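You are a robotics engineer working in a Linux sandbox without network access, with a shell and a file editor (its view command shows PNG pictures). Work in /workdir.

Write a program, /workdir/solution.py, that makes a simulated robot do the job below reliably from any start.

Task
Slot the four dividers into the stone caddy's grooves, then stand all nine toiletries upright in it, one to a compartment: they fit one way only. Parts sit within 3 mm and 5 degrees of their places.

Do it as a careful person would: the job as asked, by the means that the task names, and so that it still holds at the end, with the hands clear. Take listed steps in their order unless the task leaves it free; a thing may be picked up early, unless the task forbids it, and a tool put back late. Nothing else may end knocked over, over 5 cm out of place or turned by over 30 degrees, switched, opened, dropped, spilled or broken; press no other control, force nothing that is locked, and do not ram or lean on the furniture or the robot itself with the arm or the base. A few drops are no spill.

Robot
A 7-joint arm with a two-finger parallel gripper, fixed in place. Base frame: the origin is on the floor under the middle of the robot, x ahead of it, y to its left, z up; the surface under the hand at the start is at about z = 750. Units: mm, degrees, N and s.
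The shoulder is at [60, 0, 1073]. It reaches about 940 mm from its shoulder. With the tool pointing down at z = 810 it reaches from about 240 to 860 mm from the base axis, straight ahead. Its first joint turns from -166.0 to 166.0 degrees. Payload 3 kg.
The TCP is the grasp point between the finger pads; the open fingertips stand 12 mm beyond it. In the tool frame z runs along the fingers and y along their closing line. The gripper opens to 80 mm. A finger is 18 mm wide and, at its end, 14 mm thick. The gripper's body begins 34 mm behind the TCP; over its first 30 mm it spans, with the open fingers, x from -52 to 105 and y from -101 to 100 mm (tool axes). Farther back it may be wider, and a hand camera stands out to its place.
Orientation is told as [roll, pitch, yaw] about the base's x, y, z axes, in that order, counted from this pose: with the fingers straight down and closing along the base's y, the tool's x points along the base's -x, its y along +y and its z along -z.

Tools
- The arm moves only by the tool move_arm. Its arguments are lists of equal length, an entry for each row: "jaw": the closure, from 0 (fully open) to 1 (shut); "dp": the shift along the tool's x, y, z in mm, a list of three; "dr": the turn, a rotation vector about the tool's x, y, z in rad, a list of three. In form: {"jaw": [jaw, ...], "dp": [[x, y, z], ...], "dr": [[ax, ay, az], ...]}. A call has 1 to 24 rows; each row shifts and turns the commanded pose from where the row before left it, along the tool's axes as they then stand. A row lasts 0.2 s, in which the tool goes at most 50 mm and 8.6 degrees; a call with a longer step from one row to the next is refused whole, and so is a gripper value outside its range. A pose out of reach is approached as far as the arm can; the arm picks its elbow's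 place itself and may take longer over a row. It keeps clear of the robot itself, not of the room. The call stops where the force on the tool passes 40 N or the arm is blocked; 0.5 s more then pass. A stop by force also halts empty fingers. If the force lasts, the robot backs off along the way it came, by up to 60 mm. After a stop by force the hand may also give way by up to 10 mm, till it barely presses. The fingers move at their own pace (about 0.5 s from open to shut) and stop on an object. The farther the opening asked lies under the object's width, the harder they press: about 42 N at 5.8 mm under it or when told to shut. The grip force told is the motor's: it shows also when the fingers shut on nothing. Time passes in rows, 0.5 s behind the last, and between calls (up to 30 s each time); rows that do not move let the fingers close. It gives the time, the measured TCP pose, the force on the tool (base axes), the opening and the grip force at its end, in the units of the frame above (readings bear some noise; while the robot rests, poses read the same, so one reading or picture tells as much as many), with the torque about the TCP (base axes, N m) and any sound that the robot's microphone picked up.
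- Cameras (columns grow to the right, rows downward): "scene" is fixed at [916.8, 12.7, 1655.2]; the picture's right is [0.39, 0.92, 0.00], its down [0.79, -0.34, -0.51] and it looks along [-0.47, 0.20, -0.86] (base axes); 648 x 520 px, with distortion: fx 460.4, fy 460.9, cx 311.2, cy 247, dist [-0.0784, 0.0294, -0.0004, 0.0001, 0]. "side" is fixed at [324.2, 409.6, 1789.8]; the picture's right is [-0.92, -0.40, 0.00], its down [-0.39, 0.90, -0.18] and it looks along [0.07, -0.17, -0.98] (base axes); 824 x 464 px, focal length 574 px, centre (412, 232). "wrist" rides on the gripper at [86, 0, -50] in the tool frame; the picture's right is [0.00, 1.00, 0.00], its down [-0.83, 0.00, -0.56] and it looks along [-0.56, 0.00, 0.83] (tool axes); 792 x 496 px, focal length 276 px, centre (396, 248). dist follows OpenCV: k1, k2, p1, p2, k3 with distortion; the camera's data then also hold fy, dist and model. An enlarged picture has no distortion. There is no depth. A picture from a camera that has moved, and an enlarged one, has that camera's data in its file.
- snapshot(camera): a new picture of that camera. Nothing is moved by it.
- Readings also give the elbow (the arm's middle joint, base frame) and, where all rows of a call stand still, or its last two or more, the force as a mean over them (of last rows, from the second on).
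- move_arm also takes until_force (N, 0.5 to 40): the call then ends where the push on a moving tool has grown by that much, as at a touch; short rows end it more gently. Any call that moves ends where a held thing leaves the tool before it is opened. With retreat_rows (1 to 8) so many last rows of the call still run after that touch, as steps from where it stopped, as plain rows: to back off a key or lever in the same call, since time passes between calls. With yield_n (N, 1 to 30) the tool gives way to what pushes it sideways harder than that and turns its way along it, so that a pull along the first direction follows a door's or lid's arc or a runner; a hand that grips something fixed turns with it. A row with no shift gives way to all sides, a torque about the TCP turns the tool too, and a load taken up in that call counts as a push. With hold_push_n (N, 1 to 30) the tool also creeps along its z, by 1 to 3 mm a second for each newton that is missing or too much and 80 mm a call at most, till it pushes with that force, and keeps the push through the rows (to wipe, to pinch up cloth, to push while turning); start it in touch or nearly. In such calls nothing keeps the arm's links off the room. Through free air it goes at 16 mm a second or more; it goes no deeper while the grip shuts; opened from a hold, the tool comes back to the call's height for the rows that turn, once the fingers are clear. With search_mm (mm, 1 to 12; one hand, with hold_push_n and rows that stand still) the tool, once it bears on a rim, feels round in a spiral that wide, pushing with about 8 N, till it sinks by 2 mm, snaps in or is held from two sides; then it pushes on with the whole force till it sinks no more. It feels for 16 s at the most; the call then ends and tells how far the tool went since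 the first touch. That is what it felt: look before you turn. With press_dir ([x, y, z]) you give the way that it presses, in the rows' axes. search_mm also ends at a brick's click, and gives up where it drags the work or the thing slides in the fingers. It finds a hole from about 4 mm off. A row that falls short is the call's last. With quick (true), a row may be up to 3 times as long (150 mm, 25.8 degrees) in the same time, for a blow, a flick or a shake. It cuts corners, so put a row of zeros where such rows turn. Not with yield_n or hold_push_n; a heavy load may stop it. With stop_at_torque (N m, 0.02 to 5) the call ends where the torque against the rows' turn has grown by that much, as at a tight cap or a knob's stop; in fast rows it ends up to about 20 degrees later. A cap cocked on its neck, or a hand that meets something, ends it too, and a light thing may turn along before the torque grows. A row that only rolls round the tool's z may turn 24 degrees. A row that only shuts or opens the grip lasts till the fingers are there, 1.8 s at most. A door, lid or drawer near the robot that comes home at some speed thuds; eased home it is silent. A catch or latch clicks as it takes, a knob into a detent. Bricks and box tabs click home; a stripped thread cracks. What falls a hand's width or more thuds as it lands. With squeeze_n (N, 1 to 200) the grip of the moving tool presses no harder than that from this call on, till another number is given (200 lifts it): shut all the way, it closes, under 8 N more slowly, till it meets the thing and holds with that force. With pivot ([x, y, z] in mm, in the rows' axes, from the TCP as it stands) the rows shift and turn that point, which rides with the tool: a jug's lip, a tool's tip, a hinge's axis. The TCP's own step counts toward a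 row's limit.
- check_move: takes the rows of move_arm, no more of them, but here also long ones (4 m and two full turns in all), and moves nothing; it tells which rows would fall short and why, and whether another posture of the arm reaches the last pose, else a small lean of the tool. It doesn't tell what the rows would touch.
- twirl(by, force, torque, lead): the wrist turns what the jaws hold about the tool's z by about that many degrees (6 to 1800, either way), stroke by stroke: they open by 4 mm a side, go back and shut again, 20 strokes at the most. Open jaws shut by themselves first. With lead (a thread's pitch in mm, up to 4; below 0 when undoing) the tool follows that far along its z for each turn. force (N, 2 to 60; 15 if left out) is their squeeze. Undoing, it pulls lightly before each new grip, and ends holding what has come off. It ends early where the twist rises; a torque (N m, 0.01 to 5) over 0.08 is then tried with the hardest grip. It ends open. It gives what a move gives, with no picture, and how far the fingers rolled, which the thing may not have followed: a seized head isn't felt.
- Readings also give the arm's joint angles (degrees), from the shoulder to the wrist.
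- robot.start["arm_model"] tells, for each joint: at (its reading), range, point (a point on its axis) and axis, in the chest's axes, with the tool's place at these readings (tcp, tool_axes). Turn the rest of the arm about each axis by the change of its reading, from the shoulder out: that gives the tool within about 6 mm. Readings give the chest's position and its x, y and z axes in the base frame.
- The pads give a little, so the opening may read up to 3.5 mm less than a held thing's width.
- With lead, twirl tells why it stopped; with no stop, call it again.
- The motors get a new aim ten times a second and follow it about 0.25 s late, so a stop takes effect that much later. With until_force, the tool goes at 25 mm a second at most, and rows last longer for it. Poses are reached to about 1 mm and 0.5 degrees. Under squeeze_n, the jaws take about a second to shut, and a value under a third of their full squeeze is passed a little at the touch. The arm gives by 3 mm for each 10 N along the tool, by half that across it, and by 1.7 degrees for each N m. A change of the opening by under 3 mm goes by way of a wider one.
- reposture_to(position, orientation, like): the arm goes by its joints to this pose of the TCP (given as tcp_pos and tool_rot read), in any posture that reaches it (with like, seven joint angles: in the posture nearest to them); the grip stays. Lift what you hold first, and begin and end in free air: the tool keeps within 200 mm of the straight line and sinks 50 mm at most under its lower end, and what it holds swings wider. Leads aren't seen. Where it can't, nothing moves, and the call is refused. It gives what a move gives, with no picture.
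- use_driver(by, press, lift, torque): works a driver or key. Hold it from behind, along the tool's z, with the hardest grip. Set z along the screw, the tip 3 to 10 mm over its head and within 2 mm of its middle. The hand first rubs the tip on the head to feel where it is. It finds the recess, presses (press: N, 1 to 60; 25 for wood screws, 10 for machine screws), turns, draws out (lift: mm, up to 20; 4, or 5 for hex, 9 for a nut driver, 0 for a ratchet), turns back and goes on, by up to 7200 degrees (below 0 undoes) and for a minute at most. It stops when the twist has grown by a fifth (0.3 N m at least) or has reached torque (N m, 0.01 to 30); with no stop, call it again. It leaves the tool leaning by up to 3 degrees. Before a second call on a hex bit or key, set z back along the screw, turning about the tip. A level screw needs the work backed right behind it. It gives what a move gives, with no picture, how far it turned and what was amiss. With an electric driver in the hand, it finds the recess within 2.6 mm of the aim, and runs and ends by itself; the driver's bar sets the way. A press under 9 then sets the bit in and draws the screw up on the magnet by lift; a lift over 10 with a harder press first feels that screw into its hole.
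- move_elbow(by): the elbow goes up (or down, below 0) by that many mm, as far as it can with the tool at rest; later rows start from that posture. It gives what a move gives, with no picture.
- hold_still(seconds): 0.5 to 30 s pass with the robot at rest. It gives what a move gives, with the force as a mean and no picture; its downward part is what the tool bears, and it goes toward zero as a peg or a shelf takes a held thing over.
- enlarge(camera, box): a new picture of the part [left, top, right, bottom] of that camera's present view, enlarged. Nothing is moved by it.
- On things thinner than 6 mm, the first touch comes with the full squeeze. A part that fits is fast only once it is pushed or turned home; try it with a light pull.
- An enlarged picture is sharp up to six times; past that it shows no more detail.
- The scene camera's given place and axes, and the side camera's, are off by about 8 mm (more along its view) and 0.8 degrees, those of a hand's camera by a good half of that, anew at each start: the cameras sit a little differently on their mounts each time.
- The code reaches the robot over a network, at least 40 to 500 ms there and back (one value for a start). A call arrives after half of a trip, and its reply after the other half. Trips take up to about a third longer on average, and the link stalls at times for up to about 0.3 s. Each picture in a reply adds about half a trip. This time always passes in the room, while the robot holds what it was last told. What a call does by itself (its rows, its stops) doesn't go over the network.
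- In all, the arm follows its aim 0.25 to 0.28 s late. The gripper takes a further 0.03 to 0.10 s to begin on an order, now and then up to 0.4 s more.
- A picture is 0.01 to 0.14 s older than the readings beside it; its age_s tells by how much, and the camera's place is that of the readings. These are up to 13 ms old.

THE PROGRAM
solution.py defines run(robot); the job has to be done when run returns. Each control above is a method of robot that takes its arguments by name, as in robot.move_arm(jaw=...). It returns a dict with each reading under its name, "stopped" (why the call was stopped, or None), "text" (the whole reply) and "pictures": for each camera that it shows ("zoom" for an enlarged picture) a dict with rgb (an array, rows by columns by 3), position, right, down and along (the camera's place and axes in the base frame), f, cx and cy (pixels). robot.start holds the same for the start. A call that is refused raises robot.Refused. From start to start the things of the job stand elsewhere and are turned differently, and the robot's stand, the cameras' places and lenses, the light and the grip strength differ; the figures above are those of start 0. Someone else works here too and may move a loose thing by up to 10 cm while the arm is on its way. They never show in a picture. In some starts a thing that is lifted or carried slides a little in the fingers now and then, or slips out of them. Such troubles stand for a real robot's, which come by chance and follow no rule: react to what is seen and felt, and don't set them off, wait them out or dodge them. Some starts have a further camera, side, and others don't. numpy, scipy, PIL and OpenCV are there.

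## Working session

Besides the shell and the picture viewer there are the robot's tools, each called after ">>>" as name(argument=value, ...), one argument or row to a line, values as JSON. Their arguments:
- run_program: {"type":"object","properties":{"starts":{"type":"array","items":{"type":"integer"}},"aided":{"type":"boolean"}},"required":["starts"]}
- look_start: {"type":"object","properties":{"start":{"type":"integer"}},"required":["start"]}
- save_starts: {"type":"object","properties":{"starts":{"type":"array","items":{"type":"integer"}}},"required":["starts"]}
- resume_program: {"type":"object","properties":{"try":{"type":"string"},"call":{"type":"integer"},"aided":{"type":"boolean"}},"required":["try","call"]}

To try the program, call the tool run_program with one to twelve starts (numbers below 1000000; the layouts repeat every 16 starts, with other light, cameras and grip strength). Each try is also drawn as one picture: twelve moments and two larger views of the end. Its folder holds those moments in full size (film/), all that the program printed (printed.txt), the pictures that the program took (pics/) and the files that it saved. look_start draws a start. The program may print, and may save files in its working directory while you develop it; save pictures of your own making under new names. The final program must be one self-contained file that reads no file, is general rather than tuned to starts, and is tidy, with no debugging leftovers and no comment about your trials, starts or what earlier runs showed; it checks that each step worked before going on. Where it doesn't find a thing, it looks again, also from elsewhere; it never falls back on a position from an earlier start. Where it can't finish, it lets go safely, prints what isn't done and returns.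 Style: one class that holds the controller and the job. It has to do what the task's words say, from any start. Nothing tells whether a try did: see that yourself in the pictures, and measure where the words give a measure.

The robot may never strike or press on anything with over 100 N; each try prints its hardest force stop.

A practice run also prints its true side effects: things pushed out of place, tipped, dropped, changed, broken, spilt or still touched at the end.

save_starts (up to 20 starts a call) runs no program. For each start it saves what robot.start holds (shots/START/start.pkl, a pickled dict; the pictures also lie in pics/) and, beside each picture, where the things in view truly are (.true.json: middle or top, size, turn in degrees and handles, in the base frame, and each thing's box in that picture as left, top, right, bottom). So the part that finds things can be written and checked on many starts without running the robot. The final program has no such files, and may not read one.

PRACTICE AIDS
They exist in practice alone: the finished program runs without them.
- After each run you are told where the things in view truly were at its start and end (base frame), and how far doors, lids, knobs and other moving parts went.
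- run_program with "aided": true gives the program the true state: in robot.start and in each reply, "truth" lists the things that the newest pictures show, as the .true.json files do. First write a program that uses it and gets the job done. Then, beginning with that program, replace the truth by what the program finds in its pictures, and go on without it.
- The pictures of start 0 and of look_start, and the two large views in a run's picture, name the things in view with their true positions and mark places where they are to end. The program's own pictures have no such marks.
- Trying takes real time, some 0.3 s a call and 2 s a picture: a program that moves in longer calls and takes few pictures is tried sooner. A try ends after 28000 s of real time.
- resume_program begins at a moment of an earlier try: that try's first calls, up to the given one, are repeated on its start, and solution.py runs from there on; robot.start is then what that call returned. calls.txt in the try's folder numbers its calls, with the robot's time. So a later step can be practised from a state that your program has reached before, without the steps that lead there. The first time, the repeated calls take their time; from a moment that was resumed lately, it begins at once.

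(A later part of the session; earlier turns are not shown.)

View /workdir/end_views.png

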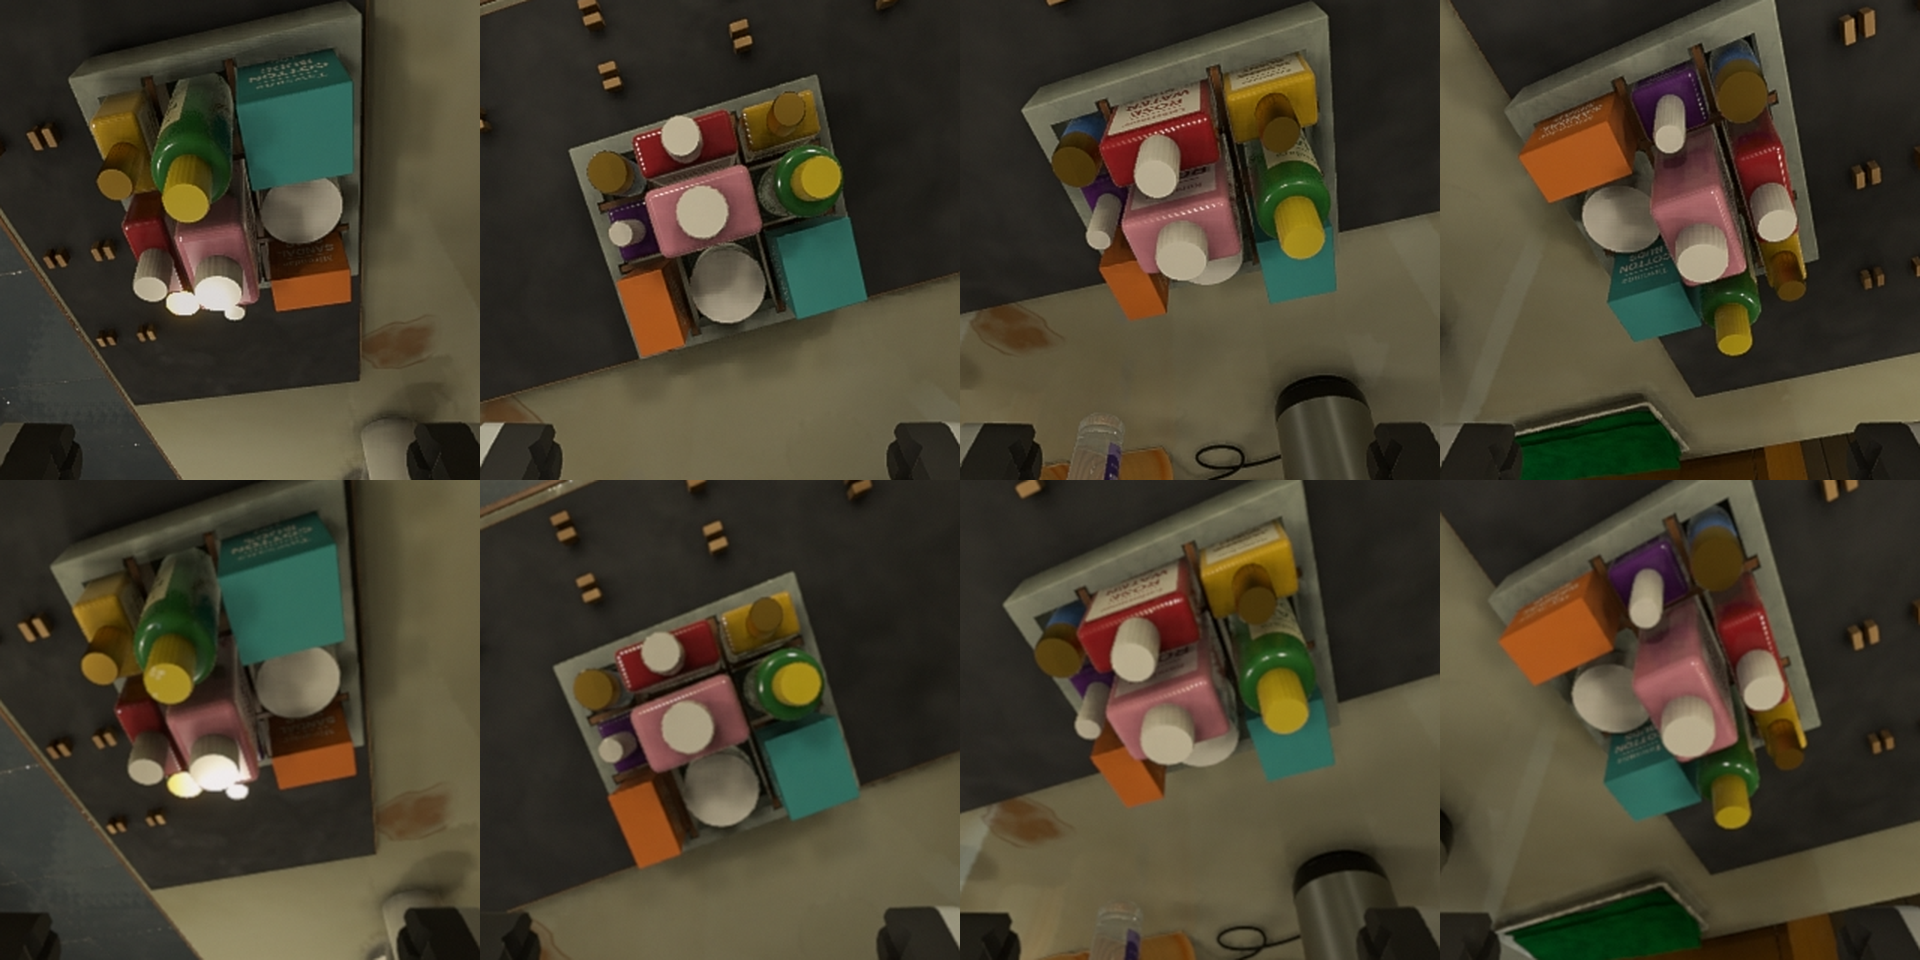

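>>> run_program(
  starts=[212,213,214,215,216,217,218,219,220,221,222,223],
  aided=false,
)

```text
start 212: the program ran to its end; ended at 1111 s after 693 calls; force stops 0; side effects: none; picture: runs/029_start212/film.png
truly, at the start (base frame, mm): long divider middle [489.0, 192.0, 774.0], turned -45.0 degrees; short divider middle [630.0, 50.0, 774.0], turned 135.0 degrees; long divider middle [660.0, 80.0, 774.0], turned 135.0 degrees; short divider middle [518.0, 221.0, 774.0], turned -45.0 degrees; cold cream jar middle [753.0, 103.0, 784.0], turned -45.0 degrees; lip balm middle [579.0, 390.0, 791.0], turned 116.0 degrees; soap carton middle [379.0, 288.0, 794.0], turned 133.0 degrees; cotton bud box middle [817.0, 156.0, 799.0], turned 56.0 degrees; nail polish middle [858.0, -60.0, 790.0], turned -23.0 degrees; scent bottle middle [458.0, 515.0, 795.0], turned 145.0 degrees; rose water bottle middle [764.0, 380.0, 801.0], turned 137.0 degrees; talc tin middle [432.0, 402.0, 816.0], turned -110.0 degrees; hair oil bottle middle [508.0, 433.0, 819.0], turned -4.0 degrees; black work board middle [640.0, 202.0, 760.0], turned -45.0 degrees; stone caddy middle [675.0, 237.0, 779.0], turned -45.0 degrees
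truly, at the end (base frame, mm): long divider middle [682.0, 243.0, 784.0], turned -45.0 degrees; short divider middle [657.0, 255.0, 784.0], turned 45.0 degrees; long divider middle [650.0, 212.0, 784.0], turned -45.0 degrees; short divider middle [703.0, 209.0, 784.0], turned 45.0 degrees; cold cream jar middle [707.0, 259.0, 794.0], turned -31.0 degrees; lip balm middle [680.0, 161.0, 801.0], turned 72.0 degrees; soap carton middle [743.0, 223.0, 804.0], turned 135.0 degrees; cotton bud box middle [666.0, 300.0, 809.0], turned 135.0 degrees; nail polish middle [705.0, 187.0, 809.0], turned 135.0 degrees; scent bottle middle [604.0, 236.0, 814.0], turned 134.0 degrees; rose water bottle middle [643.0, 196.0, 820.0], turned 134.0 degrees; talc tin middle [671.0, 223.0, 826.0], turned 135.0 degrees; hair oil bottle middle [630.0, 264.0, 829.0], turned -19.0 degrees; stone caddy middle [675.0, 237.0, 779.0], turned -45.0 degrees; black work board middle [640.0, 202.0, 760.0], turned -45.0 degrees; kettle lid middle [880.0, 522.0, 925.0], turned 32.0 degrees
truly, parts that move: cutlery drawer slides from 0 (shut) to 310 (open) mm: 0 at the start, 0 to 0 on the way, 0 at the end
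Setback: the soap carton slipped out of the fingers.
Setback: the talc tin slipped out of the fingers.
Done: four dividers and nine toiletries are in the caddy.

start 213: the program ran to its end; ended at 1035 s after 670 calls; force stops 0; side effects: none; picture: runs/029_start213/film.png
truly, at the start (base frame, mm): long divider middle [489.0, 192.0, 774.0], turned -45.0 degrees; short divider middle [630.0, 50.0, 774.0], turned 135.0 degrees; long divider middle [660.0, 80.0, 774.0], turned 135.0 degrees; short divider middle [518.0, 221.0, 774.0], turned -45.0 degrees; cold cream jar middle [916.0, -62.0, 775.0], turned 4.0 degrees; lip balm middle [319.0, 351.0, 762.0], turned 43.0 degrees; soap carton middle [537.0, 311.0, 794.0], turned 35.0 degrees; cotton bud box middle [812.0, 69.0, 799.0], turned -23.0 degrees; nail polish middle [872.0, 105.0, 799.0], turned 10.0 degrees; scent bottle middle [429.0, 468.0, 795.0], turned -51.0 degrees; rose water bottle middle [892.0, 209.0, 801.0], turned 68.0 degrees; talc tin middle [614.0, 363.0, 816.0], turned -61.0 degrees; hair oil bottle middle [504.0, 449.0, 819.0], turned -31.0 degrees; right wardrobe door middle [215.0, 767.0, 1231.0], turned to 0.0 degrees (shut 0.0, open 86.0)
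truly, at the end (base frame, mm): long divider middle [650.0, 213.0, 784.0], turned -45.0 degrees; short divider middle [703.0, 210.0, 784.0], turned 45.0 degrees; long divider middle [682.0, 244.0, 784.0], turned -45.0 degrees; short divider middle [658.0, 255.0, 784.0], turned 45.0 degrees; cold cream jar middle [707.0, 260.0, 794.0], turned -96.0 degrees; lip balm middle [679.0, 162.0, 801.0], turned 2.0 degrees; soap carton middle [743.0, 222.0, 804.0], turned -45.0 degrees; cotton bud box middle [667.0, 299.0, 809.0], turned -45.0 degrees; nail polish middle [706.0, 188.0, 809.0], turned -46.0 degrees; scent bottle middle [603.0, 238.0, 814.0], turned -45.0 degrees; rose water bottle middle [644.0, 196.0, 820.0], turned 135.0 degrees; talc tin middle [671.0, 224.0, 826.0], turned -45.0 degrees; hair oil bottle middle [630.0, 264.0, 829.0], turned -47.0 degrees; stone caddy middle [675.0, 237.0, 779.0], turned -45.0 degrees; black work board middle [640.0, 202.0, 760.0], turned -45.0 degrees; kettle lid middle [880.0, 522.0, 925.0], turned 32.0 degrees
truly, parts that move: right wardrobe door turns from 0 (shut) to 86 (open) degrees: 0 at the start, 0 to 0 on the way, 0 at the end
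Done: four dividers and nine toiletries are in the caddy.

start 214: the program ran to its end; ended at 1653 s after 986 calls; force stops 0; side effects: none; picture: runs/029_start214/film.png
truly, at the start (base frame, mm): long divider middle [418.0, 192.0, 774.0], turned -45.0 degrees; short divider middle [559.0, 50.0, 774.0], turned 135.0 degrees; long divider middle [589.0, 80.0, 774.0], turned 135.0 degrees; short divider middle [448.0, 222.0, 774.0], turned -45.0 degrees; cold cream jar middle [791.0, 104.0, 784.0], turned -69.0 degrees; lip balm middle [332.0, 289.0, 791.0], turned 151.0 degrees; soap carton middle [477.0, 363.0, 794.0], turned -30.0 degrees; cotton bud box middle [794.0, -73.0, 790.0], turned -13.0 degrees; nail polish middle [678.0, -78.0, 799.0], turned 104.0 degrees; scent bottle middle [254.0, 376.0, 771.0], turned 146.0 degrees; rose water bottle middle [771.0, 283.0, 801.0], turned -174.0 degrees; talc tin middle [382.0, 364.0, 816.0], turned -151.0 degrees; hair oil bottle middle [380.0, 521.0, 810.0], turned 81.0 degrees; stone caddy middle [604.0, 237.0, 779.0], turned -45.0 degrees; black work board middle [569.0, 202.0, 760.0], turned -45.0 degrees
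truly, at the end (base frame, mm): long divider middle [580.0, 213.0, 784.0], turned -45.0 degrees; short divider middle [633.0, 210.0, 784.0], turned 45.0 degrees; long divider middle [611.0, 244.0, 784.0], turned -45.0 degrees; short divider middle [587.0, 255.0, 784.0], turned 45.0 degrees; cold cream jar middle [637.0, 258.0, 794.0], turned -57.0 degrees; lip balm middle [609.0, 160.0, 801.0], turned 152.0 degrees; soap carton middle [672.0, 223.0, 804.0], turned -45.0 degrees; cotton bud box middle [597.0, 300.0, 809.0], turned -45.0 degrees; nail polish middle [636.0, 188.0, 809.0], turned 136.0 degrees; scent bottle middle [534.0, 238.0, 814.0], turned -45.0 degrees; rose water bottle middle [573.0, 197.0, 820.0], turned 135.0 degrees; talc tin middle [600.0, 224.0, 826.0], turned 135.0 degrees; hair oil bottle middle [561.0, 263.0, 829.0], turned 52.0 degrees; stone caddy middle [605.0, 237.0, 779.0], turned -45.0 degrees; black work board middle [569.0, 202.0, 760.0], turned -45.0 degrees; kettle lid middle [809.0, 523.0, 925.0], turned 32.0 degrees
truly, parts that move: sundries drawer slides from 0 (shut) to 310 (open) mm: 0 at the start, 0 to 0 on the way, 0 at the end
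Setback: the cold cream jar isn't clear to take where it was seen.
Setback: the cotton bud box slipped out of the fingers.
Setback: the nail polish slipped out of the fingers.
Setback: the arm didn't get there (None).
Setback: the arm didn't get there (None).
Setback: the arm didn't get there (None).
Setback: the arm didn't get there (None).
Setback: the arm didn't get there (None).
Setback: the arm didn't get there (None).
Setback: the arm didn't get there (None).
Setback: the hair oil bottle slipped out of the fingers.
Done: four dividers and nine toiletries are in the caddy.

start 215: the program ran to its end; ended at 1264 s after 811 calls; force stops 0; side effects: none; picture: runs/029_start215/film.png
truly, at the start (base frame, mm): long divider middle [453.0, 298.0, 774.0], turned -45.0 degrees; short divider middle [595.0, 157.0, 774.0], turned 135.0 degrees; long divider middle [624.0, 186.0, 774.0], turned 135.0 degrees; short divider middle [483.0, 328.0, 774.0], turned -45.0 degrees; cold cream jar middle [880.0, 127.0, 775.0], turned -15.0 degrees; lip balm middle [392.0, 564.0, 782.0], turned -10.0 degrees; soap carton middle [510.0, 523.0, 794.0], turned 47.0 degrees; cotton bud box middle [868.0, 60.0, 771.0], turned 158.0 degrees; nail polish middle [698.0, 26.0, 799.0], turned 41.0 degrees; scent bottle middle [467.0, 421.0, 804.0], turned 4.0 degrees; rose water bottle middle [742.0, 418.0, 801.0], turned 126.0 degrees; talc tin middle [425.0, 625.0, 807.0], turned 50.0 degrees; hair oil bottle middle [358.0, 385.0, 819.0], turned -118.0 degrees; black work board middle [604.0, 308.0, 760.0], turned -45.0 degrees; stone caddy middle [640.0, 343.0, 779.0], turned -45.0 degrees
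truly, at the end (base frame, mm): long divider middle [646.0, 349.0, 784.0], turned -45.0 degrees; short divider middle [668.0, 315.0, 784.0], turned 45.0 degrees; long divider middle [615.0, 318.0, 784.0], turned -45.0 degrees; short divider middle [622.0, 360.0, 784.0], turned 45.0 degrees; cold cream jar middle [672.0, 365.0, 794.0], turned -11.0 degrees; lip balm middle [644.0, 267.0, 801.0], turned -36.0 degrees; soap carton middle [708.0, 329.0, 804.0], turned -45.0 degrees; cotton bud box middle [632.0, 405.0, 809.0], turned -45.0 degrees; nail polish middle [671.0, 293.0, 809.0], turned 134.0 degrees; scent bottle middle [569.0, 343.0, 814.0], turned -45.0 degrees; rose water bottle middle [609.0, 302.0, 820.0], turned 135.0 degrees; talc tin middle [637.0, 329.0, 826.0], turned -45.0 degrees; hair oil bottle middle [596.0, 369.0, 829.0], turned -130.0 degrees; stone caddy middle [640.0, 343.0, 779.0], turned -45.0 degrees; black work board middle [605.0, 308.0, 760.0], turned -45.0 degrees; kettle lid middle [844.0, 629.0, 925.0], turned 32.0 degrees
Setback: the lip balm slipped out of the fingers.
Setback: the nail polish slipped out of the fingers.
Setback: the rose water bottle slipped out of the fingers.
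Done: four dividers and nine toiletries are in the caddy.

start 216: the program ran to its end; ended at 43 s after 6 calls; force stops 0; side effects: none; picture: runs/029_start216/film.png
truly, at the start (base frame, mm): long divider middle [160.0, 481.0, 774.0], turned 0.0 degrees; short divider middle [360.0, 481.0, 774.0], turned 180.0 degrees; long divider middle [360.0, 523.0, 774.0], turned 180.0 degrees; short divider middle [160.0, 523.0, 774.0], turned 0.0 degrees; cold cream jar middle [425.0, 572.0, 784.0], turned -155.0 degrees; lip balm middle [-86.0, 478.0, 782.0], turned 77.0 degrees; soap carton middle [19.0, 608.0, 794.0], turned -99.0 degrees; cotton bud box middle [527.0, 649.0, 799.0], turned -164.0 degrees; nail polish middle [430.0, 645.0, 799.0], turned -85.0 degrees; scent bottle middle [2.0, 532.0, 804.0], turned -56.0 degrees; rose water bottle middle [412.0, 802.0, 762.0], turned 160.0 degrees; talc tin middle [90.0, 662.0, 816.0], turned -177.0 degrees; hair oil bottle middle [32.0, 459.0, 819.0], turned 81.0 degrees
truly, at the end (base frame, mm): long divider middle [160.0, 481.0, 774.0], turned 0.0 degrees; short divider middle [360.0, 481.0, 774.0], turned 180.0 degrees; long divider middle [360.0, 523.0, 774.0], turned 180.0 degrees; short divider middle [160.0, 523.0, 774.0], turned 0.0 degrees; cold cream jar middle [425.0, 572.0, 784.0], turned -155.0 degrees; lip balm middle [-86.0, 478.0, 782.0], turned 77.0 degrees; soap carton middle [19.0, 608.0, 794.0], turned -99.0 degrees; cotton bud box middle [527.0, 649.0, 799.0], turned -164.0 degrees; nail polish middle [430.0, 645.0, 799.0], turned -85.0 degrees; scent bottle middle [2.0, 532.0, 804.0], turned -56.0 degrees; rose water bottle middle [412.0, 802.0, 762.0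], turned 160.0 degrees; talc tin middle [90.0, 662.0, 816.0], turned -177.0 degrees; hair oil bottle middle [32.0, 459.0, 819.0], turned 81.0 degrees; right wardrobe door middle [-440.0, 694.0, 1231.0], turned to 0.0 degrees (shut 0.0, open 86.0)
truly, parts that move: right wardrobe door turns from 0 (shut) to 86 (open) degrees: 0 at the start, 0 to 0 on the way, 0 at the end
Setback: the arm didn't get there (None).
Setback: the arm didn't get there (None).
Setback: the arm didn't get there (None).
Setback: the arm didn't get there (None).
Setback: the arm didn't get there (None).
Setback: the arm didn't get there (None).
Not done: the caddy wasn't found.

start 217: the program ran to its end; ended at 1185 s after 696 calls; force stops 0; side effects: none; picture: runs/029_start217/film.png
truly, at the start (base frame, mm): long divider middle [418.0, 262.0, 774.0], turned -45.0 degrees; short divider middle [559.0, 121.0, 774.0], turned 135.0 degrees; long divider middle [589.0, 151.0, 774.0], turned 135.0 degrees; short divider middle [448.0, 292.0, 774.0], turned -45.0 degrees; cold cream jar middle [696.0, 25.0, 784.0], turned -51.0 degrees; lip balm middle [349.0, 533.0, 763.0], turned 39.0 degrees; soap carton middle [438.0, 375.0, 794.0], turned 139.0 degrees; cotton bud box middle [760.0, 193.0, 799.0], turned -163.0 degrees; nail polish middle [820.0, 148.0, 799.0], turned 1.0 degrees; scent bottle middle [322.0, 379.0, 804.0], turned 104.0 degrees; rose water bottle middle [695.0, 432.0, 801.0], turned -28.0 degrees; talc tin middle [553.0, 423.0, 816.0], turned -134.0 degrees; hair oil bottle middle [419.0, 439.0, 819.0], turned 73.0 degrees; right wardrobe door middle [144.0, 837.0, 1231.0], turned to 0.0 degrees (shut 0.0, open 86.0)
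truly, at the end (base frame, mm): long divider middle [580.0, 283.0, 784.0], turned -45.0 degrees; short divider middle [632.0, 280.0, 784.0], turned 45.0 degrees; long divider middle [611.0, 314.0, 784.0], turned -45.0 degrees; short divider middle [587.0, 326.0, 784.0], turned 45.0 degrees; cold cream jar middle [636.0, 329.0, 794.0], turned -20.0 degrees; lip balm middle [609.0, 232.0, 801.0], turned 65.0 degrees; soap carton middle [671.0, 294.0, 804.0], turned 135.0 degrees; cotton bud box middle [597.0, 370.0, 809.0], turned 135.0 degrees; nail polish middle [636.0, 258.0, 809.0], turned -47.0 degrees; scent bottle middle [533.0, 307.0, 814.0], turned 136.0 degrees; rose water bottle middle [574.0, 267.0, 820.0], turned -45.0 degrees; talc tin middle [601.0, 294.0, 826.0], turned -45.0 degrees; hair oil bottle middle [560.0, 334.0, 829.0], turned 59.0 degrees; stone caddy middle [605.0, 308.0, 779.0], turned -45.0 degrees; black work board middle [569.0, 272.0, 760.0], turned -45.0 degrees; kettle lid middle [809.0, 593.0, 925.0], turned 32.0 degrees
truly, parts that move: right wardrobe door turns from 0 (shut) to 86 (open) degrees: 0 at the start, 0 to 0 on the way, 0 at the end
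Done: four dividers and nine toiletries are in the caddy.

start 218: the program ran to its end; ended at 1931 s after 982 calls; force stops 0; side effects: none; picture: runs/029_start218/film.png
truly, at the start (base frame, mm): long divider middle [559.0, 333.0, 774.0], turned -45.0 degrees; short divider middle [701.0, 192.0, 774.0], turned 135.0 degrees; long divider middle [730.0, 222.0, 774.0], turned 135.0 degrees; short divider middle [589.0, 363.0, 774.0], turned -45.0 degrees; cold cream jar middle [826.0, 135.0, 784.0], turned 70.0 degrees; lip balm middle [500.0, 434.0, 791.0], turned -17.0 degrees; soap carton middle [612.0, 563.0, 794.0], turned 17.0 degrees; cotton bud box middle [924.0, 59.0, 790.0], turned 58.0 degrees; nail polish middle [932.0, 256.0, 799.0], turned -153.0 degrees; scent bottle middle [517.0, 523.0, 804.0], turned 71.0 degrees; rose water bottle middle [787.0, 530.0, 801.0], turned 118.0 degrees; talc tin middle [591.0, 468.0, 816.0], turned 99.0 degrees; hair oil bottle middle [408.0, 541.0, 810.0], turned -169.0 degrees
truly, at the end (base frame, mm): long divider middle [721.0, 354.0, 784.0], turned -45.0 degrees; short divider middle [774.0, 351.0, 784.0], turned 45.0 degrees; long divider middle [752.0, 385.0, 784.0], turned -45.0 degrees; short divider middle [728.0, 396.0, 784.0], turned 45.0 degrees; cold cream jar middle [778.0, 400.0, 794.0], turned -156.0 degrees; lip balm middle [750.0, 301.0, 801.0], turned -43.0 degrees; soap carton middle [813.0, 365.0, 804.0], turned -45.0 degrees; cotton bud box middle [737.0, 440.0, 809.0], turned 135.0 degrees; nail polish middle [991.0, 123.0, 764.0], turned -17.0 degrees; scent bottle middle [675.0, 378.0, 814.0], turned 136.0 degrees; rose water bottle middle [715.0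, 338.0, 820.0], turned 135.0 degrees; talc tin middle [741.0, 365.0, 826.0], turned 135.0 degrees; hair oil bottle middle [701.0, 405.0, 829.0], turned 169.0 degrees; stone caddy middle [746.0, 379.0, 779.0], turned -45.0 degrees; black work board middle [710.0, 343.0, 760.0], turned -45.0 degrees; kettle lid middle [950.0, 664.0, 925.0], turned 32.0 degrees
truly, parts that move: cutlery drawer slides from 0 (shut) to 310 (open) mm: 0 at the start, 0 to 0 on the way, 0 at the end
Setback: the cold cream jar slipped out of the fingers.
Setback: the nail polish slipped out of the fingers.
Not in the caddy: nail polish

start 219: the program ran to its end; ended at 1234 s after 704 calls; force stops 0; side effects: none; picture: runs/029_start219/film.png
truly, at the start (base frame, mm): long divider middle [453.0, 227.0, 774.0], turned -45.0 degrees; short divider middle [595.0, 86.0, 774.0], turned 135.0 degrees; long divider middle [624.0, 115.0, 774.0], turned 135.0 degrees; short divider middle [483.0, 257.0, 774.0], turned -45.0 degrees; cold cream jar middle [720.0, 160.0, 784.0], turned 102.0 degrees; lip balm middle [374.0, 309.0, 791.0], turned -152.0 degrees; soap carton middle [507.0, 316.0, 794.0], turned 108.0 degrees; cotton bud box middle [824.0, 116.0, 799.0], turned -173.0 degrees; nail polish middle [807.0, -36.0, 790.0], turned 69.0 degrees; scent bottle middle [515.0, 398.0, 804.0], turned -140.0 degrees; rose water bottle middle [688.0, 426.0, 801.0], turned 0.0 degrees; talc tin middle [307.0, 433.0, 807.0], turned 35.0 degrees; hair oil bottle middle [332.0, 510.0, 768.0], turned -134.0 degrees; black work board middle [605.0, 237.0, 760.0], turned -45.0 degrees; stone caddy middle [640.0, 272.0, 779.0], turned -45.0 degrees
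truly, at the end (base frame, mm): long divider middle [615.0, 248.0, 784.0], turned -45.0 degrees; short divider middle [668.0, 244.0, 784.0], turned 45.0 degrees; long divider middle [646.0, 279.0, 784.0], turned -45.0 degrees; short divider middle [622.0, 290.0, 784.0], turned 45.0 degrees; cold cream jar middle [672.0, 294.0, 794.0], turned 116.0 degrees; lip balm middle [644.0, 196.0, 801.0], turned -177.0 degrees; soap carton middle [708.0, 258.0, 804.0], turned 135.0 degrees; cotton bud box middle [632.0, 335.0, 809.0], turned 135.0 degrees; nail polish middle [671.0, 222.0, 809.0], turned 135.0 degrees; scent bottle middle [570.0, 272.0, 814.0], turned 135.0 degrees; rose water bottle middle [610.0, 231.0, 820.0], turned -45.0 degrees; talc tin middle [635.0, 258.0, 826.0], turned -45.0 degrees; hair oil bottle middle [595.0, 299.0, 829.0], turned -77.0 degrees; stone caddy middle [640.0, 272.0, 779.0], turned -45.0 degrees; black work board middle [605.0, 237.0, 760.0], turned -45.0 degrees; kettle lid middle [844.0, 558.0, 925.0], turned 32.0 degrees
Done: four dividers and nine toiletries are in the caddy.

start 220: the program ran to its end; ended at 1152 s after 675 calls; force stops 0; side effects: none; picture: runs/029_start220/film.png
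truly, at the start (base frame, mm): long divider middle [489.0, 192.0, 774.0], turned -45.0 degrees; short divider middle [630.0, 50.0, 774.0], turned 135.0 degrees; long divider middle [660.0, 80.0, 774.0], turned 135.0 degrees; short divider middle [518.0, 221.0, 774.0], turned -45.0 degrees; cold cream jar middle [747.0, -72.0, 784.0], turned 161.0 degrees; lip balm middle [400.0, 474.0, 782.0], turned -71.0 degrees; soap carton middle [504.0, 299.0, 794.0], turned -94.0 degrees; cotton bud box middle [897.0, 8.0, 794.0], turned -134.0 degrees; nail polish middle [866.0, -76.0, 790.0], turned -154.0 degrees; scent bottle middle [443.0, 515.0, 795.0], turned -35.0 degrees; rose water bottle middle [828.0, 308.0, 801.0], turned -179.0 degrees; talc tin middle [570.0, 368.0, 816.0], turned 109.0 degrees; hair oil bottle middle [373.0, 298.0, 819.0], turned -11.0 degrees; right wardrobe door middle [215.0, 767.0, 1231.0], turned to 0.0 degrees (shut 0.0, open 86.0)
truly, at the end (base frame, mm): long divider middle [681.0, 243.0, 784.0], turned -45.0 degrees; short divider middle [702.0, 209.0, 784.0], turned 45.0 degrees; long divider middle [651.0, 212.0, 784.0], turned -45.0 degrees; short divider middle [658.0, 254.0, 784.0], turned 45.0 degrees; cold cream jar middle [708.0, 258.0, 794.0], turned 176.0 degrees; lip balm middle [680.0, 160.0, 801.0], turned -109.0 degrees; soap carton middle [742.0, 223.0, 804.0], turned 135.0 degrees; cotton bud box middle [668.0, 299.0, 809.0], turned 135.0 degrees; nail polish middle [707.0, 187.0, 809.0], turned 133.0 degrees; scent bottle middle [604.0, 236.0, 814.0], turned -46.0 degrees; rose water bottle middle [644.0, 196.0, 820.0], turned 135.0 degrees; talc tin middle [671.0, 223.0, 826.0], turned 134.0 degrees; hair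 oil bottle middle [631.0, 263.0, 829.0], turned -28.0 degrees; stone caddy middle [675.0, 237.0, 779.0], turned -45.0 degrees; black work board middle [640.0, 202.0, 760.0], turned -45.0 degrees; cutlery drawer middle [610.0, 306.0, 638.0], slid to 0.0 (shut 0.0, open 310.0)
truly, parts that move: right wardrobe door turns from 0 (shut) to 86 (open) degrees: 0 at the start, 0 to 0 on the way, 0 at the end; cutlery drawer slides from 0 (shut) to 310 (open) mm: 0 at the start, 0 to 0 on the way, 0 at the end
Done: four dividers and nine toiletries are in the caddy.

start 221: the program ran to its end; ended at 1301 s after 782 calls; force stops 0; side effects: none; picture: runs/029_start221/film.png
truly, at the start (base frame, mm): long divider middle [489.0, 333.0, 774.0], turned -45.0 degrees; short divider middle [630.0, 192.0, 774.0], turned 135.0 degrees; long divider middle [660.0, 221.0, 774.0], turned 135.0 degrees; short divider middle [518.0, 363.0, 774.0], turned -45.0 degrees; cold cream jar middle [935.0, 116.0, 775.0], turned -128.0 degrees; lip balm middle [435.0, 441.0, 791.0], turned -111.0 degrees; soap carton middle [462.0, 527.0, 794.0], turned 153.0 degrees; cotton bud box middle [790.0, 152.0, 799.0], turned 56.0 degrees; nail polish middle [740.0, 251.0, 799.0], turned 62.0 degrees; scent bottle middle [301.0, 527.0, 795.0], turned -65.0 degrees; rose water bottle middle [904.0, 223.0, 810.0], turned 31.0 degrees; talc tin middle [536.0, 413.0, 816.0], turned 32.0 degrees; hair oil bottle middle [379.0, 610.0, 810.0], turned -130.0 degrees; black work board middle [640.0, 343.0, 760.0], turned -45.0 degrees; stone caddy middle [675.0, 378.0, 779.0], turned -45.0 degrees
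truly, at the end (base frame, mm): long divider middle [682.0, 385.0, 784.0], turned -45.0 degrees; short divider middle [703.0, 351.0, 784.0], turned 45.0 degrees; long divider middle [651.0, 354.0, 784.0], turned -45.0 degrees; short divider middle [658.0, 396.0, 784.0], turned 45.0 degrees; cold cream jar middle [707.0, 398.0, 794.0], turned -38.0 degrees; lip balm middle [679.0, 302.0, 801.0], turned -135.0 degrees; soap carton middle [743.0, 365.0, 804.0], turned -45.0 degrees; cotton bud box middle [667.0, 441.0, 809.0], turned 135.0 degrees; nail polish middle [706.0, 329.0, 809.0], turned 134.0 degrees; scent bottle middle [604.0, 379.0, 814.0], turned -46.0 degrees; rose water bottle middle [646.0, 338.0, 820.0], turned 135.0 degrees; talc tin middle [671.0, 365.0, 826.0], turned -47.0 degrees; hair oil bottle middle [631.0, 406.0, 829.0], turned -151.0 degrees; stone caddy middle [675.0, 378.0, 779.0], turned -45.0 degrees; black work board middle [640.0, 343.0, 760.0], turned -45.0 degrees; kettle lid middle [880.0, 664.0, 925.0], turned 32.0 degrees
Done: four dividers and nine toiletries are in the caddy.

start 222: the program ran to its end; ended at 1384 s after 869 calls; force stops 0; side effects: none; picture: runs/029_start222/film.png
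truly, at the start (base frame, mm): long divider middle [524.0, 227.0, 774.0], turned -45.0 degrees; short divider middle [665.0, 86.0, 774.0], turned 135.0 degrees; long divider middle [695.0, 116.0, 774.0], turned 135.0 degrees; short divider middle [554.0, 257.0, 774.0], turned -45.0 degrees; cold cream jar middle [754.0, -19.0, 784.0], turned -63.0 degrees; lip balm middle [436.0, 500.0, 782.0], turned 76.0 degrees; soap carton middle [480.0, 553.0, 785.0], turned 46.0 degrees; cotton bud box middle [868.0, 166.0, 799.0], turned -178.0 degrees; nail polish middle [962.0, -12.0, 790.0], turned -115.0 degrees; scent bottle middle [336.0, 404.0, 795.0], turned -125.0 degrees; rose water bottle middle [772.0, 402.0, 801.0], turned 111.0 degrees; talc tin middle [636.0, 410.0, 816.0], turned -40.0 degrees; hair oil bottle middle [571.0, 352.0, 819.0], turned 62.0 degrees; black work board middle [675.0, 237.0, 760.0], turned -45.0 degrees
truly, at the end (base frame, mm): long divider middle [717.0, 279.0, 784.0], turned -45.0 degrees; short divider middle [738.0, 245.0, 784.0], turned 45.0 degrees; long divider middle [686.0, 248.0, 784.0], turned -45.0 degrees; short divider middle [693.0, 290.0, 784.0], turned 45.0 degrees; cold cream jar middle [742.0, 294.0, 794.0], turned -37.0 degrees; lip balm middle [715.0, 196.0, 801.0], turned 3.0 degrees; soap carton middle [778.0, 259.0, 804.0], turned 135.0 degrees; cotton bud box middle [702.0, 335.0, 809.0], turned -45.0 degrees; nail polish middle [741.0, 222.0, 809.0], turned -45.0 degrees; scent bottle middle [638.0, 272.0, 814.0], turned 135.0 degrees; rose water bottle middle [679.0, 231.0, 820.0], turned 136.0 degrees; talc tin middle [706.0, 258.0, 826.0], turned -44.0 degrees; hair oil bottle middle [665.0, 299.0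, 829.0], turned 58.0 degrees; stone caddy middle [711.0, 272.0, 779.0], turned -45.0 degrees; black work board middle [675.0, 237.0, 760.0], turned -45.0 degrees; kettle lid middle [915.0, 558.0, 925.0], turned 32.0 degrees
Setback: the cold cream jar slipped out of the fingers.
Setback: the lip balm slipped out of the fingers.
Done: four dividers and nine toiletries are in the caddy.

start 223: the program ran to its end; ended at 1220 s after 719 calls; force stops 0; side effects: none; picture: runs/029_start223/film.png
truly, at the start (base frame, mm): long divider middle [524.0, 298.0, 774.0], turned -45.0 degrees; short divider middle [665.0, 157.0, 774.0], turned 135.0 degrees; long divider middle [695.0, 186.0, 774.0], turned 135.0 degrees; short divider middle [554.0, 328.0, 774.0], turned -45.0 degrees; cold cream jar middle [777.0, 87.0, 784.0], turned 53.0 degrees; lip balm middle [422.0, 498.0, 782.0], turned 11.0 degrees; soap carton middle [573.0, 417.0, 794.0], turned 35.0 degrees; cotton bud box middle [890.0, 185.0, 799.0], turned 164.0 degrees; nail polish middle [841.0, 135.0, 799.0], turned -62.0 degrees; scent bottle middle [457.0, 591.0, 795.0], turned 36.0 degrees; rose water bottle middle [645.0, 496.0, 810.0], turned 27.0 degrees; talc tin middle [453.0, 411.0, 816.0], turned 166.0 degrees; hair oil bottle middle [485.0, 638.0, 769.0], turned 34.0 degrees; black work board middle [675.0, 308.0, 760.0], turned -45.0 degrees
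truly, at the end (base frame, mm): long divider middle [686.0, 319.0, 784.0], turned -45.0 degrees; short divider middle [738.0, 316.0, 784.0], turned 45.0 degrees; long divider middle [717.0, 350.0, 784.0], turned -45.0 degrees; short divider middle [692.0, 361.0, 784.0], turned 45.0 degrees; cold cream jar middle [742.0, 366.0, 794.0], turned 84.0 degrees; lip balm middle [714.0, 267.0, 801.0], turned -26.0 degrees; soap carton middle [777.0, 330.0, 804.0], turned -45.0 degrees; cotton bud box middle [702.0, 406.0, 809.0], turned 135.0 degrees; nail polish middle [742.0, 294.0, 809.0], turned -46.0 degrees; scent bottle middle [639.0, 342.0, 814.0], turned -44.0 degrees; rose water bottle middle [679.0, 302.0, 820.0], turned -46.0 degrees; talc tin middle [706.0, 330.0, 826.0], turned 135.0 degrees; hair oil bottle middle [667.0, 369.0, 829.0], turned -70.0 degrees; stone caddy middle [710.0, 343.0, 779.0], turned -45.0 degrees; black work board middle [675.0, 308.0, 760.0], turned -45.0 degrees; kettle lid middle [915.0, 629.0, 925.0], turned 32.0 degrees
Setback: the cotton bud box isn't clear to take where it was seen.
Done: four dividers and nine toiletries are in the caddy.
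```

```bash
cd /workdir; cat runs/029_start216/calls.txt; ls runs/029_start216/pics; sed -n 1,200p src/d_plan.py
```

```text
1 8.6 s move_arm
2 15.5 s move_arm
3 24.5 s move_arm
4 30.7 s move_arm
5 36.6 s move_arm
6 42.5 s move_arm
000_scene.json
000_scene.png
000_side.json
000_side.png
000_wrist.json
000_wrist.png

    # ------------------------------------------------------------ moving

    def take_reply(self, reply):
        self.reply, self.width = reply, reply["width"]
        self.wrench = np.r_[reply.get("mean force", reply["force"]), reply["ft_torque"]]
        pose = shift(reply["tcp_pos"])
        pose[:3, :3] = Rotation.from_euler("xyz", reply["tool_rot"], degrees=True).as_matrix()
        self.tool = pose @ DOWN

    def set_opening(self, opening):
        jaw = float(np.clip(1 - opening / FULL_OPENING, 0, 1))
        if jaw == self.jaw:
            return
        self.jaw, still = jaw, [[0, 0, 0]] * 2
        for _ in range(3):
            self.take_reply(self.robot.move_arm(jaw=[jaw] * 2, dp=still, dr=still))
            if not self.reply["stopped"]:
                return
            self.aim = self.tool

    def follow(self, poses, step=40.0, **guard):
        """Move the tool through the poses.  Returns False if a guarded move met something."""
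        path = [self.aim]
        for pose in poses:
            start = path[-1]
            stride, swing = pose[:3, 3] - start[:3, 3], turn_of(inv(start) @ pose)
            count = int(np.ceil(max(norm(stride) / step, norm(swing) / 8.3) - 1e-3))
            path += [shift(stride * k / count) @ start @ spin(swing * k / count)
                     for k in range(1, count + 1)]
        if len(path) > 1 and not guard:
            path += path[-1:] * 3       # rows that stand still, in which the arm catches up
        for first in range(0, len(path) - 1, 24):
            stretch = path[first:first + 25]
            rows = [inv(a) @ b for a, b in zip(stretch, stretch[1:])]
            self.take_reply(self.robot.move_arm(
                jaw=[self.jaw] * len(rows), dp=[row[:3, 3].tolist() for row in rows],
                dr=[np.radians(turn_of(row)).tolist() for row in rows], **guard))
            error, stopped = inv(stretch[-1]) @ self.tool, self.reply["stopped"]
            astray = norm(error[:3, 3]) > 12 or norm(turn_of(error)) > 5
            self.aim = self.tool if stopped or astray else stretch[-1]
            self.check_grip()
            if stopped and guard:
                way = unit((stretch[-1] - stretch[0])[:3, 3])
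                self.aim = shift(way * (way @ (self.tool - stretch[0])[:3, 3])) @ stretch[0]
                return False
            if stopped or astray:
                raise RuntimeError(f"the arm didn't get there ({stopped})")
        return True

    def creep(self, tool):
        """A short step to a pose, in which the arm's steady error is learnt and allowed for."""
        self.follow([shift(self.trim) @ tool], 5)
        self.trim += 0.35 * (tool - self.tool)[:3, 3]

    def check_grip(self):
        thing = self.held
        if thing is not None:
            thing.pose = self.tool @ self.hold
            if self.width < DIVIDER_THICKNESS / 2:
                self.held, thing.pose, thing.lost_at = None, None, thing.pose
                raise RuntimeError(f"the {thing.name} slipped out of the fingers")

    def posture(self, tools):
        """The arm with its elbow up: the wrist's `span` from the shoulder, the last joint's `roll`,
        whether the joints are `able` to keep within their ranges, and the `forearm`'s frame."""
        along, across = tools[..., :3, 2], tools[..., :3, 1]
        hub = tools[..., :3, 3] - TOOL_LENGTH * along - self.shoulder
        hinge = unit(np.cross(UP, hub))
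        for _ in range(5):
            wrist = hub - WRIST_OFFSET * unit(np.cross(along, hinge))
            span, ahead = norm(wrist, axis=-1), unit(wrist * (1, 1, 0))
            reach = np.clip(span, 100, FULL_SPAN)
            upper, lower = (
                np.degrees(np.arccos((reach ** 2 + near ** 2 - far ** 2) / (2 * reach * near)))
                for near, far in ((UPPER_ARM, FOREARM), (FOREARM, UPPER_ARM)))
            slope = 90 - angle_between(unit(wrist), UP)
            pitch = np.radians(slope - lower - FOREARM_BEND)[..., None]
            forearm, side = ahead * np.cos(pitch) + UP * np.sin(pitch), np.cross(UP, ahead)
            hinge = unit(np.cross(forearm, along))
            sense = np.sign(np.sum(hinge * side, -1) + 0.3)
            hinge = hinge * sense[..., None]
        roll = wrapped(45 + np.degrees(np.arctan2(np.sum(np.cross(hinge, across) * along, -1),
                                                  np.sum(hinge * across, -1)))) - 45
        bend, swivel = sense * angle_between(forearm, along), angle_between(hinge, side)
        able = ((span < FULL_SPAN) & (roll > ROLL_RANGE[0]) & (roll < ROLL_RANGE[1])
                & (90 - slope - upper - UPPER_ARM_BEND < 96)
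                & (upper + lower + UPPER_ARM_BEND + FOREARM_BEND < 168)
                & (bend > -22) & (swivel < 50 + 50 * ramp(bend, 10, 35)))
        frame = tools.copy()
        frame[..., :3, :] = np.stack(
            [forearm, np.cross(hinge, forearm), hinge, wrist + self.shoulder], -1)
        return Record(span=span, roll=roll, able=able, forearm=frame)

    def trespass(self, points, margin=0.0):
        """The level shift that brings points into the hand's area and clear of the wardrobe."""
        local = apply(inv(self.caddy), points)[:, :2]
        inward = (np.maximum(HAND_AREA[0] - local.min(0), 0)
                  + np.minimum(HAND_AREA[1] - local.max(0), 0))
        right, front = (local - WARDROBE_CORNER).T * [[1], [-1]] - margin
        inward[0] = max(inward[0], -(right + 3 * np.maximum(front, 0)).min())
        return self.caddy[:3, :2] @ inward

    def within_reach(self, tool, span):
        """The pose drawn toward the robot till it is within reach and clear of the room."""
        for _ in range(3):
            excess = max(self.posture(tool).span - span, 0)
            tool = shift(1.1 * excess * unit((self.shoulder - tool[:3, 3]) * (1, 1, 0))) @ tool
        return shift(self.trespass(self.arm_skin(tool, FULL_OPENING), 20)) @ tool

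    def way_across(self, goal):
        """Poses from the tool's to the goal, turning the way round that the last joint allows."""
        ends = self.aim, goal
        twists = [twist_of(end) for end in ends]
        swings = [turn_of(turn("z", -twist) @ end @ DOWN) for twist, end in zip(twists, ends)]
        azimuths = [bearing(end[:3, 3] - self.shoulder) for end in ends]
        allowed = (azimuths[1] - azimuths[0]
                   - self.posture(goal).roll + self.reply["joint angles"][6])
        sweep = allowed + wrapped(twists[1] - twists[0] - allowed)
        stride, swing = goal[:3, 3] - self.aim[:3, 3], swings[1] - swings[0]
        count = int(max(norm(stride) / 36, np.hypot(sweep, norm(swing)) / 7.5)) + 1
        between = []
        for part in np.arange(1, count) / count:
            lean = 1 - ramp(abs(sweep), 15, 60) * ramp(abs(part - 0.5), 0.5, 0.25)
            between.append(shift(self.aim[:3, 3] + part * stride)
                           @ turn("z", twists[0] + part * sweep)
                           @ spin(lean * (swings[0] + part * swing)) @ DOWN)
        span = max(EASY_SPAN, *self.posture(np.array(ends)).span)
        return [self.aim] + [self.within_reach(pose, span) for pose in between] + [goal]

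    def safe_levels(self, path):
        """The heights for the TCP along a path.  The empty hand keeps above all that may stand in
        its way.  A load is carried low, with room to slide and to swing down; it rises for the
        things that it passes, and sinks again only where the arm's reach demands it."""
        if self.held is None:
            points = hand_skin(self.width)
            tops = [apply(thing.pose, thing.skin)[:, 2].max() + 14
                    for thing in self.things if thing.pose is not None]
            top = max([self.caddy[2, 3] + SAFE_HEIGHT] + tops)
            return np.full(len(path), top - min((points @ pose[2, :3]).min() for pose in path))
        step = 5.0

        def cells(spots):
            local = apply(inv(self.caddy), spots)[:, :2]
            return tuple(np.clip(local / step + 150, 0, 299).astype(int).T)

        tops = np.vstack([self.obstacles(self.held).points]
                         + [apply(self.caddy, skin(part)) for part in KEEP_OUT])
        heights = np.full((300, 300), self.caddy[2, 3] + 6, np.float32)
        np.maximum.at(heights, cells(tops), tops[:, 2])
        heights = cv2.dilate(heights, cv2.getStructuringElement(cv2.MORPH_ELLIPSE, (9, 9)))
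        if any(thing.pose is None for thing in self.toiletries):
            heights = np.maximum(heights, self.caddy[2, 3] + SAFE_HEIGHT - CARRY_CLEARANCE)
        middle, levels = apply(self.hold, self.held.middle), []
        for pose in path:
            load = apply(pose @ self.hold, self.held.skin)
            body = np.vstack([self.arm_skin(pose, self.width), load])
            levels.append(pose[2, 3] + (heights[cells(body)] - body[:, 2]).max()
                          + CARRY_CLEARANCE + 1.8 * norm(pose[:2, :3] @ middle))
        levels = maximum_filter1d(levels, 3)
        x, y, z = (self.posture(np.array(path)).forearm[:, :3, 3] - self.shoulder).T
        headroom = np.sqrt(np.maximum(EASY_SPAN ** 2 - x ** 2 - y ** 2, 0)) - z
        highest = np.maximum(np.maximum.accumulate(levels), self.aim[2, 3])
        return np.maximum(levels, np.minimum(highest, np.array(path)[:, 2, 3] + headroom))

    def rise(self, level=None):
        """Go straight up, slowly at first, to a level or else to the lowest safe one."""
        rise = (level or self.safe_levels([self.aim])[0]) - self.aim[2, 3]
        if rise > 2:
            self.follow([raised(self.aim, height) for height in (3, 8, 15, 23, 32, 45, 65)
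                         if height < rise] + [raised(self.aim, rise)], 25)

    def travel(self, goal):
        """Rise, and go across to the goal or to the lowest safe pose above it."""
        path = self.way_across(goal)
        levels = self.safe_levels(path)
        self.rise(levels[0])
        self.follow([raised(pose, max(level - pose[2, 3], 0))
                     for pose, level in zip(path[1:], levels[1:])], 25 if self.held else 40)
        drift = inv(self.aim) @ self.tool       # relative steps let the true command wander off
        self.aim = self.aim @ shift(drift[:3, 3] / 2) @ spin(turn_of(drift) / 2)

    # ------------------------------------------------------------ planning

    def seated(self, thing):
        """Whether a thing is known to be in its place in the caddy."""
        if thing.pose is None or thing is self.held or not thing.way_known:
            return False
        errors = inv(self.caddy @ thing.seats) @ thing.pose
        if thing.round:
            askew = angle_between(errors[:, :3, 2], UP)
        else:
            askew = Rotation.from_matrix(errors[:, :3, :3]).magnitude() * 180 / np.pi
        near = norm(errors[:, :3, 3], axis=1) < (2.5 if thing.round else 3.2)
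        return bool((near & (askew < 4.0)).any())

    def free_seats(self, thing):
        seats = self.caddy @ thing.seats
        for other in self.dividers:
            if other is not thing and other.name == thing.name and self.seated(other):
```

View /workdir/runs/029_start216/film.png

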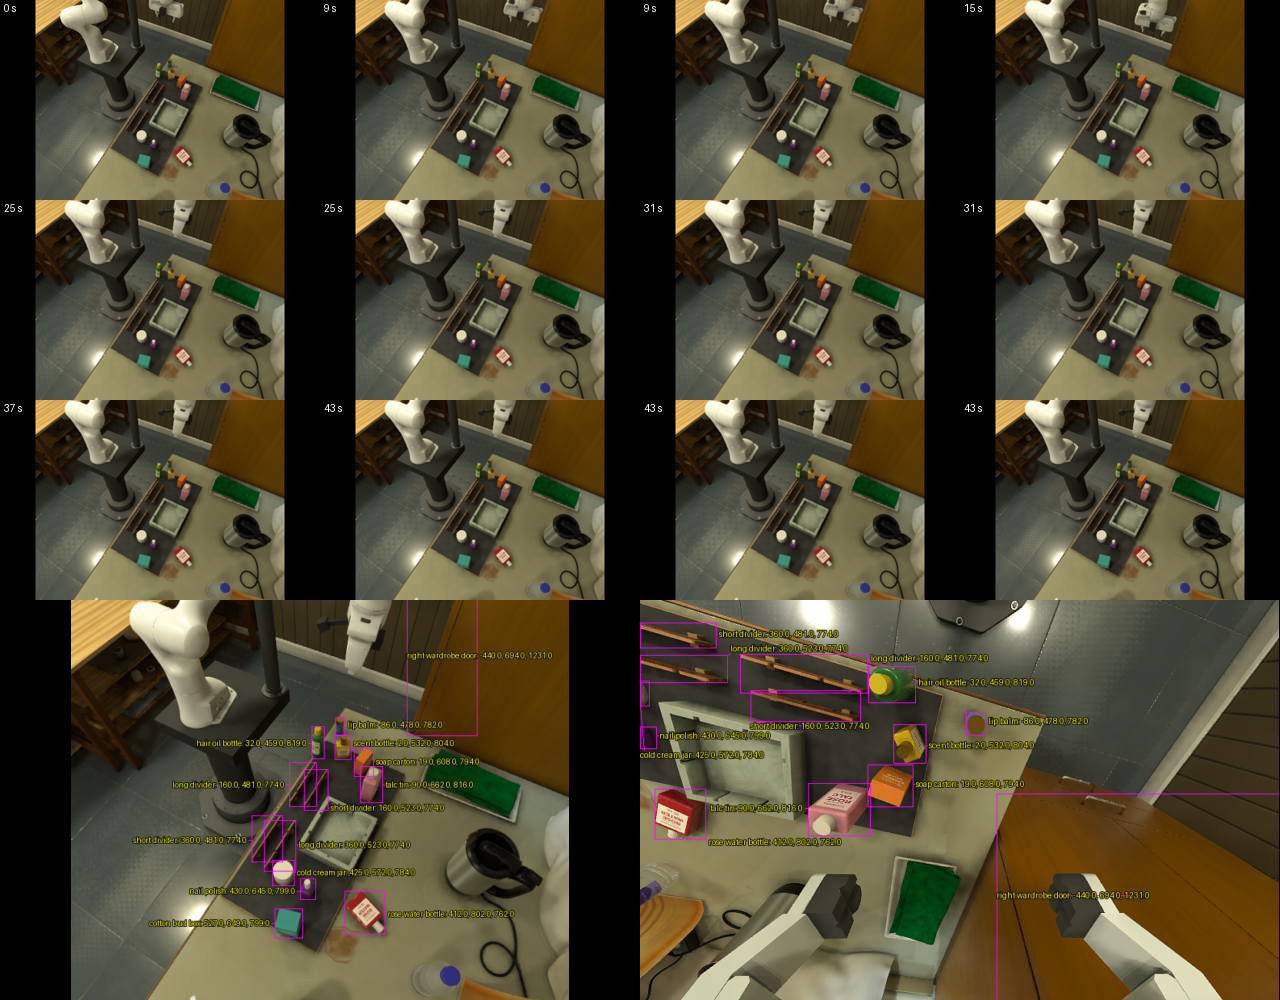

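>>> save_starts(
  starts=[216],
)

```text
shots/216: start.pkl, pics/000_scene.true.json, pics/000_wrist.true.json, pics/000_side.true.json
```

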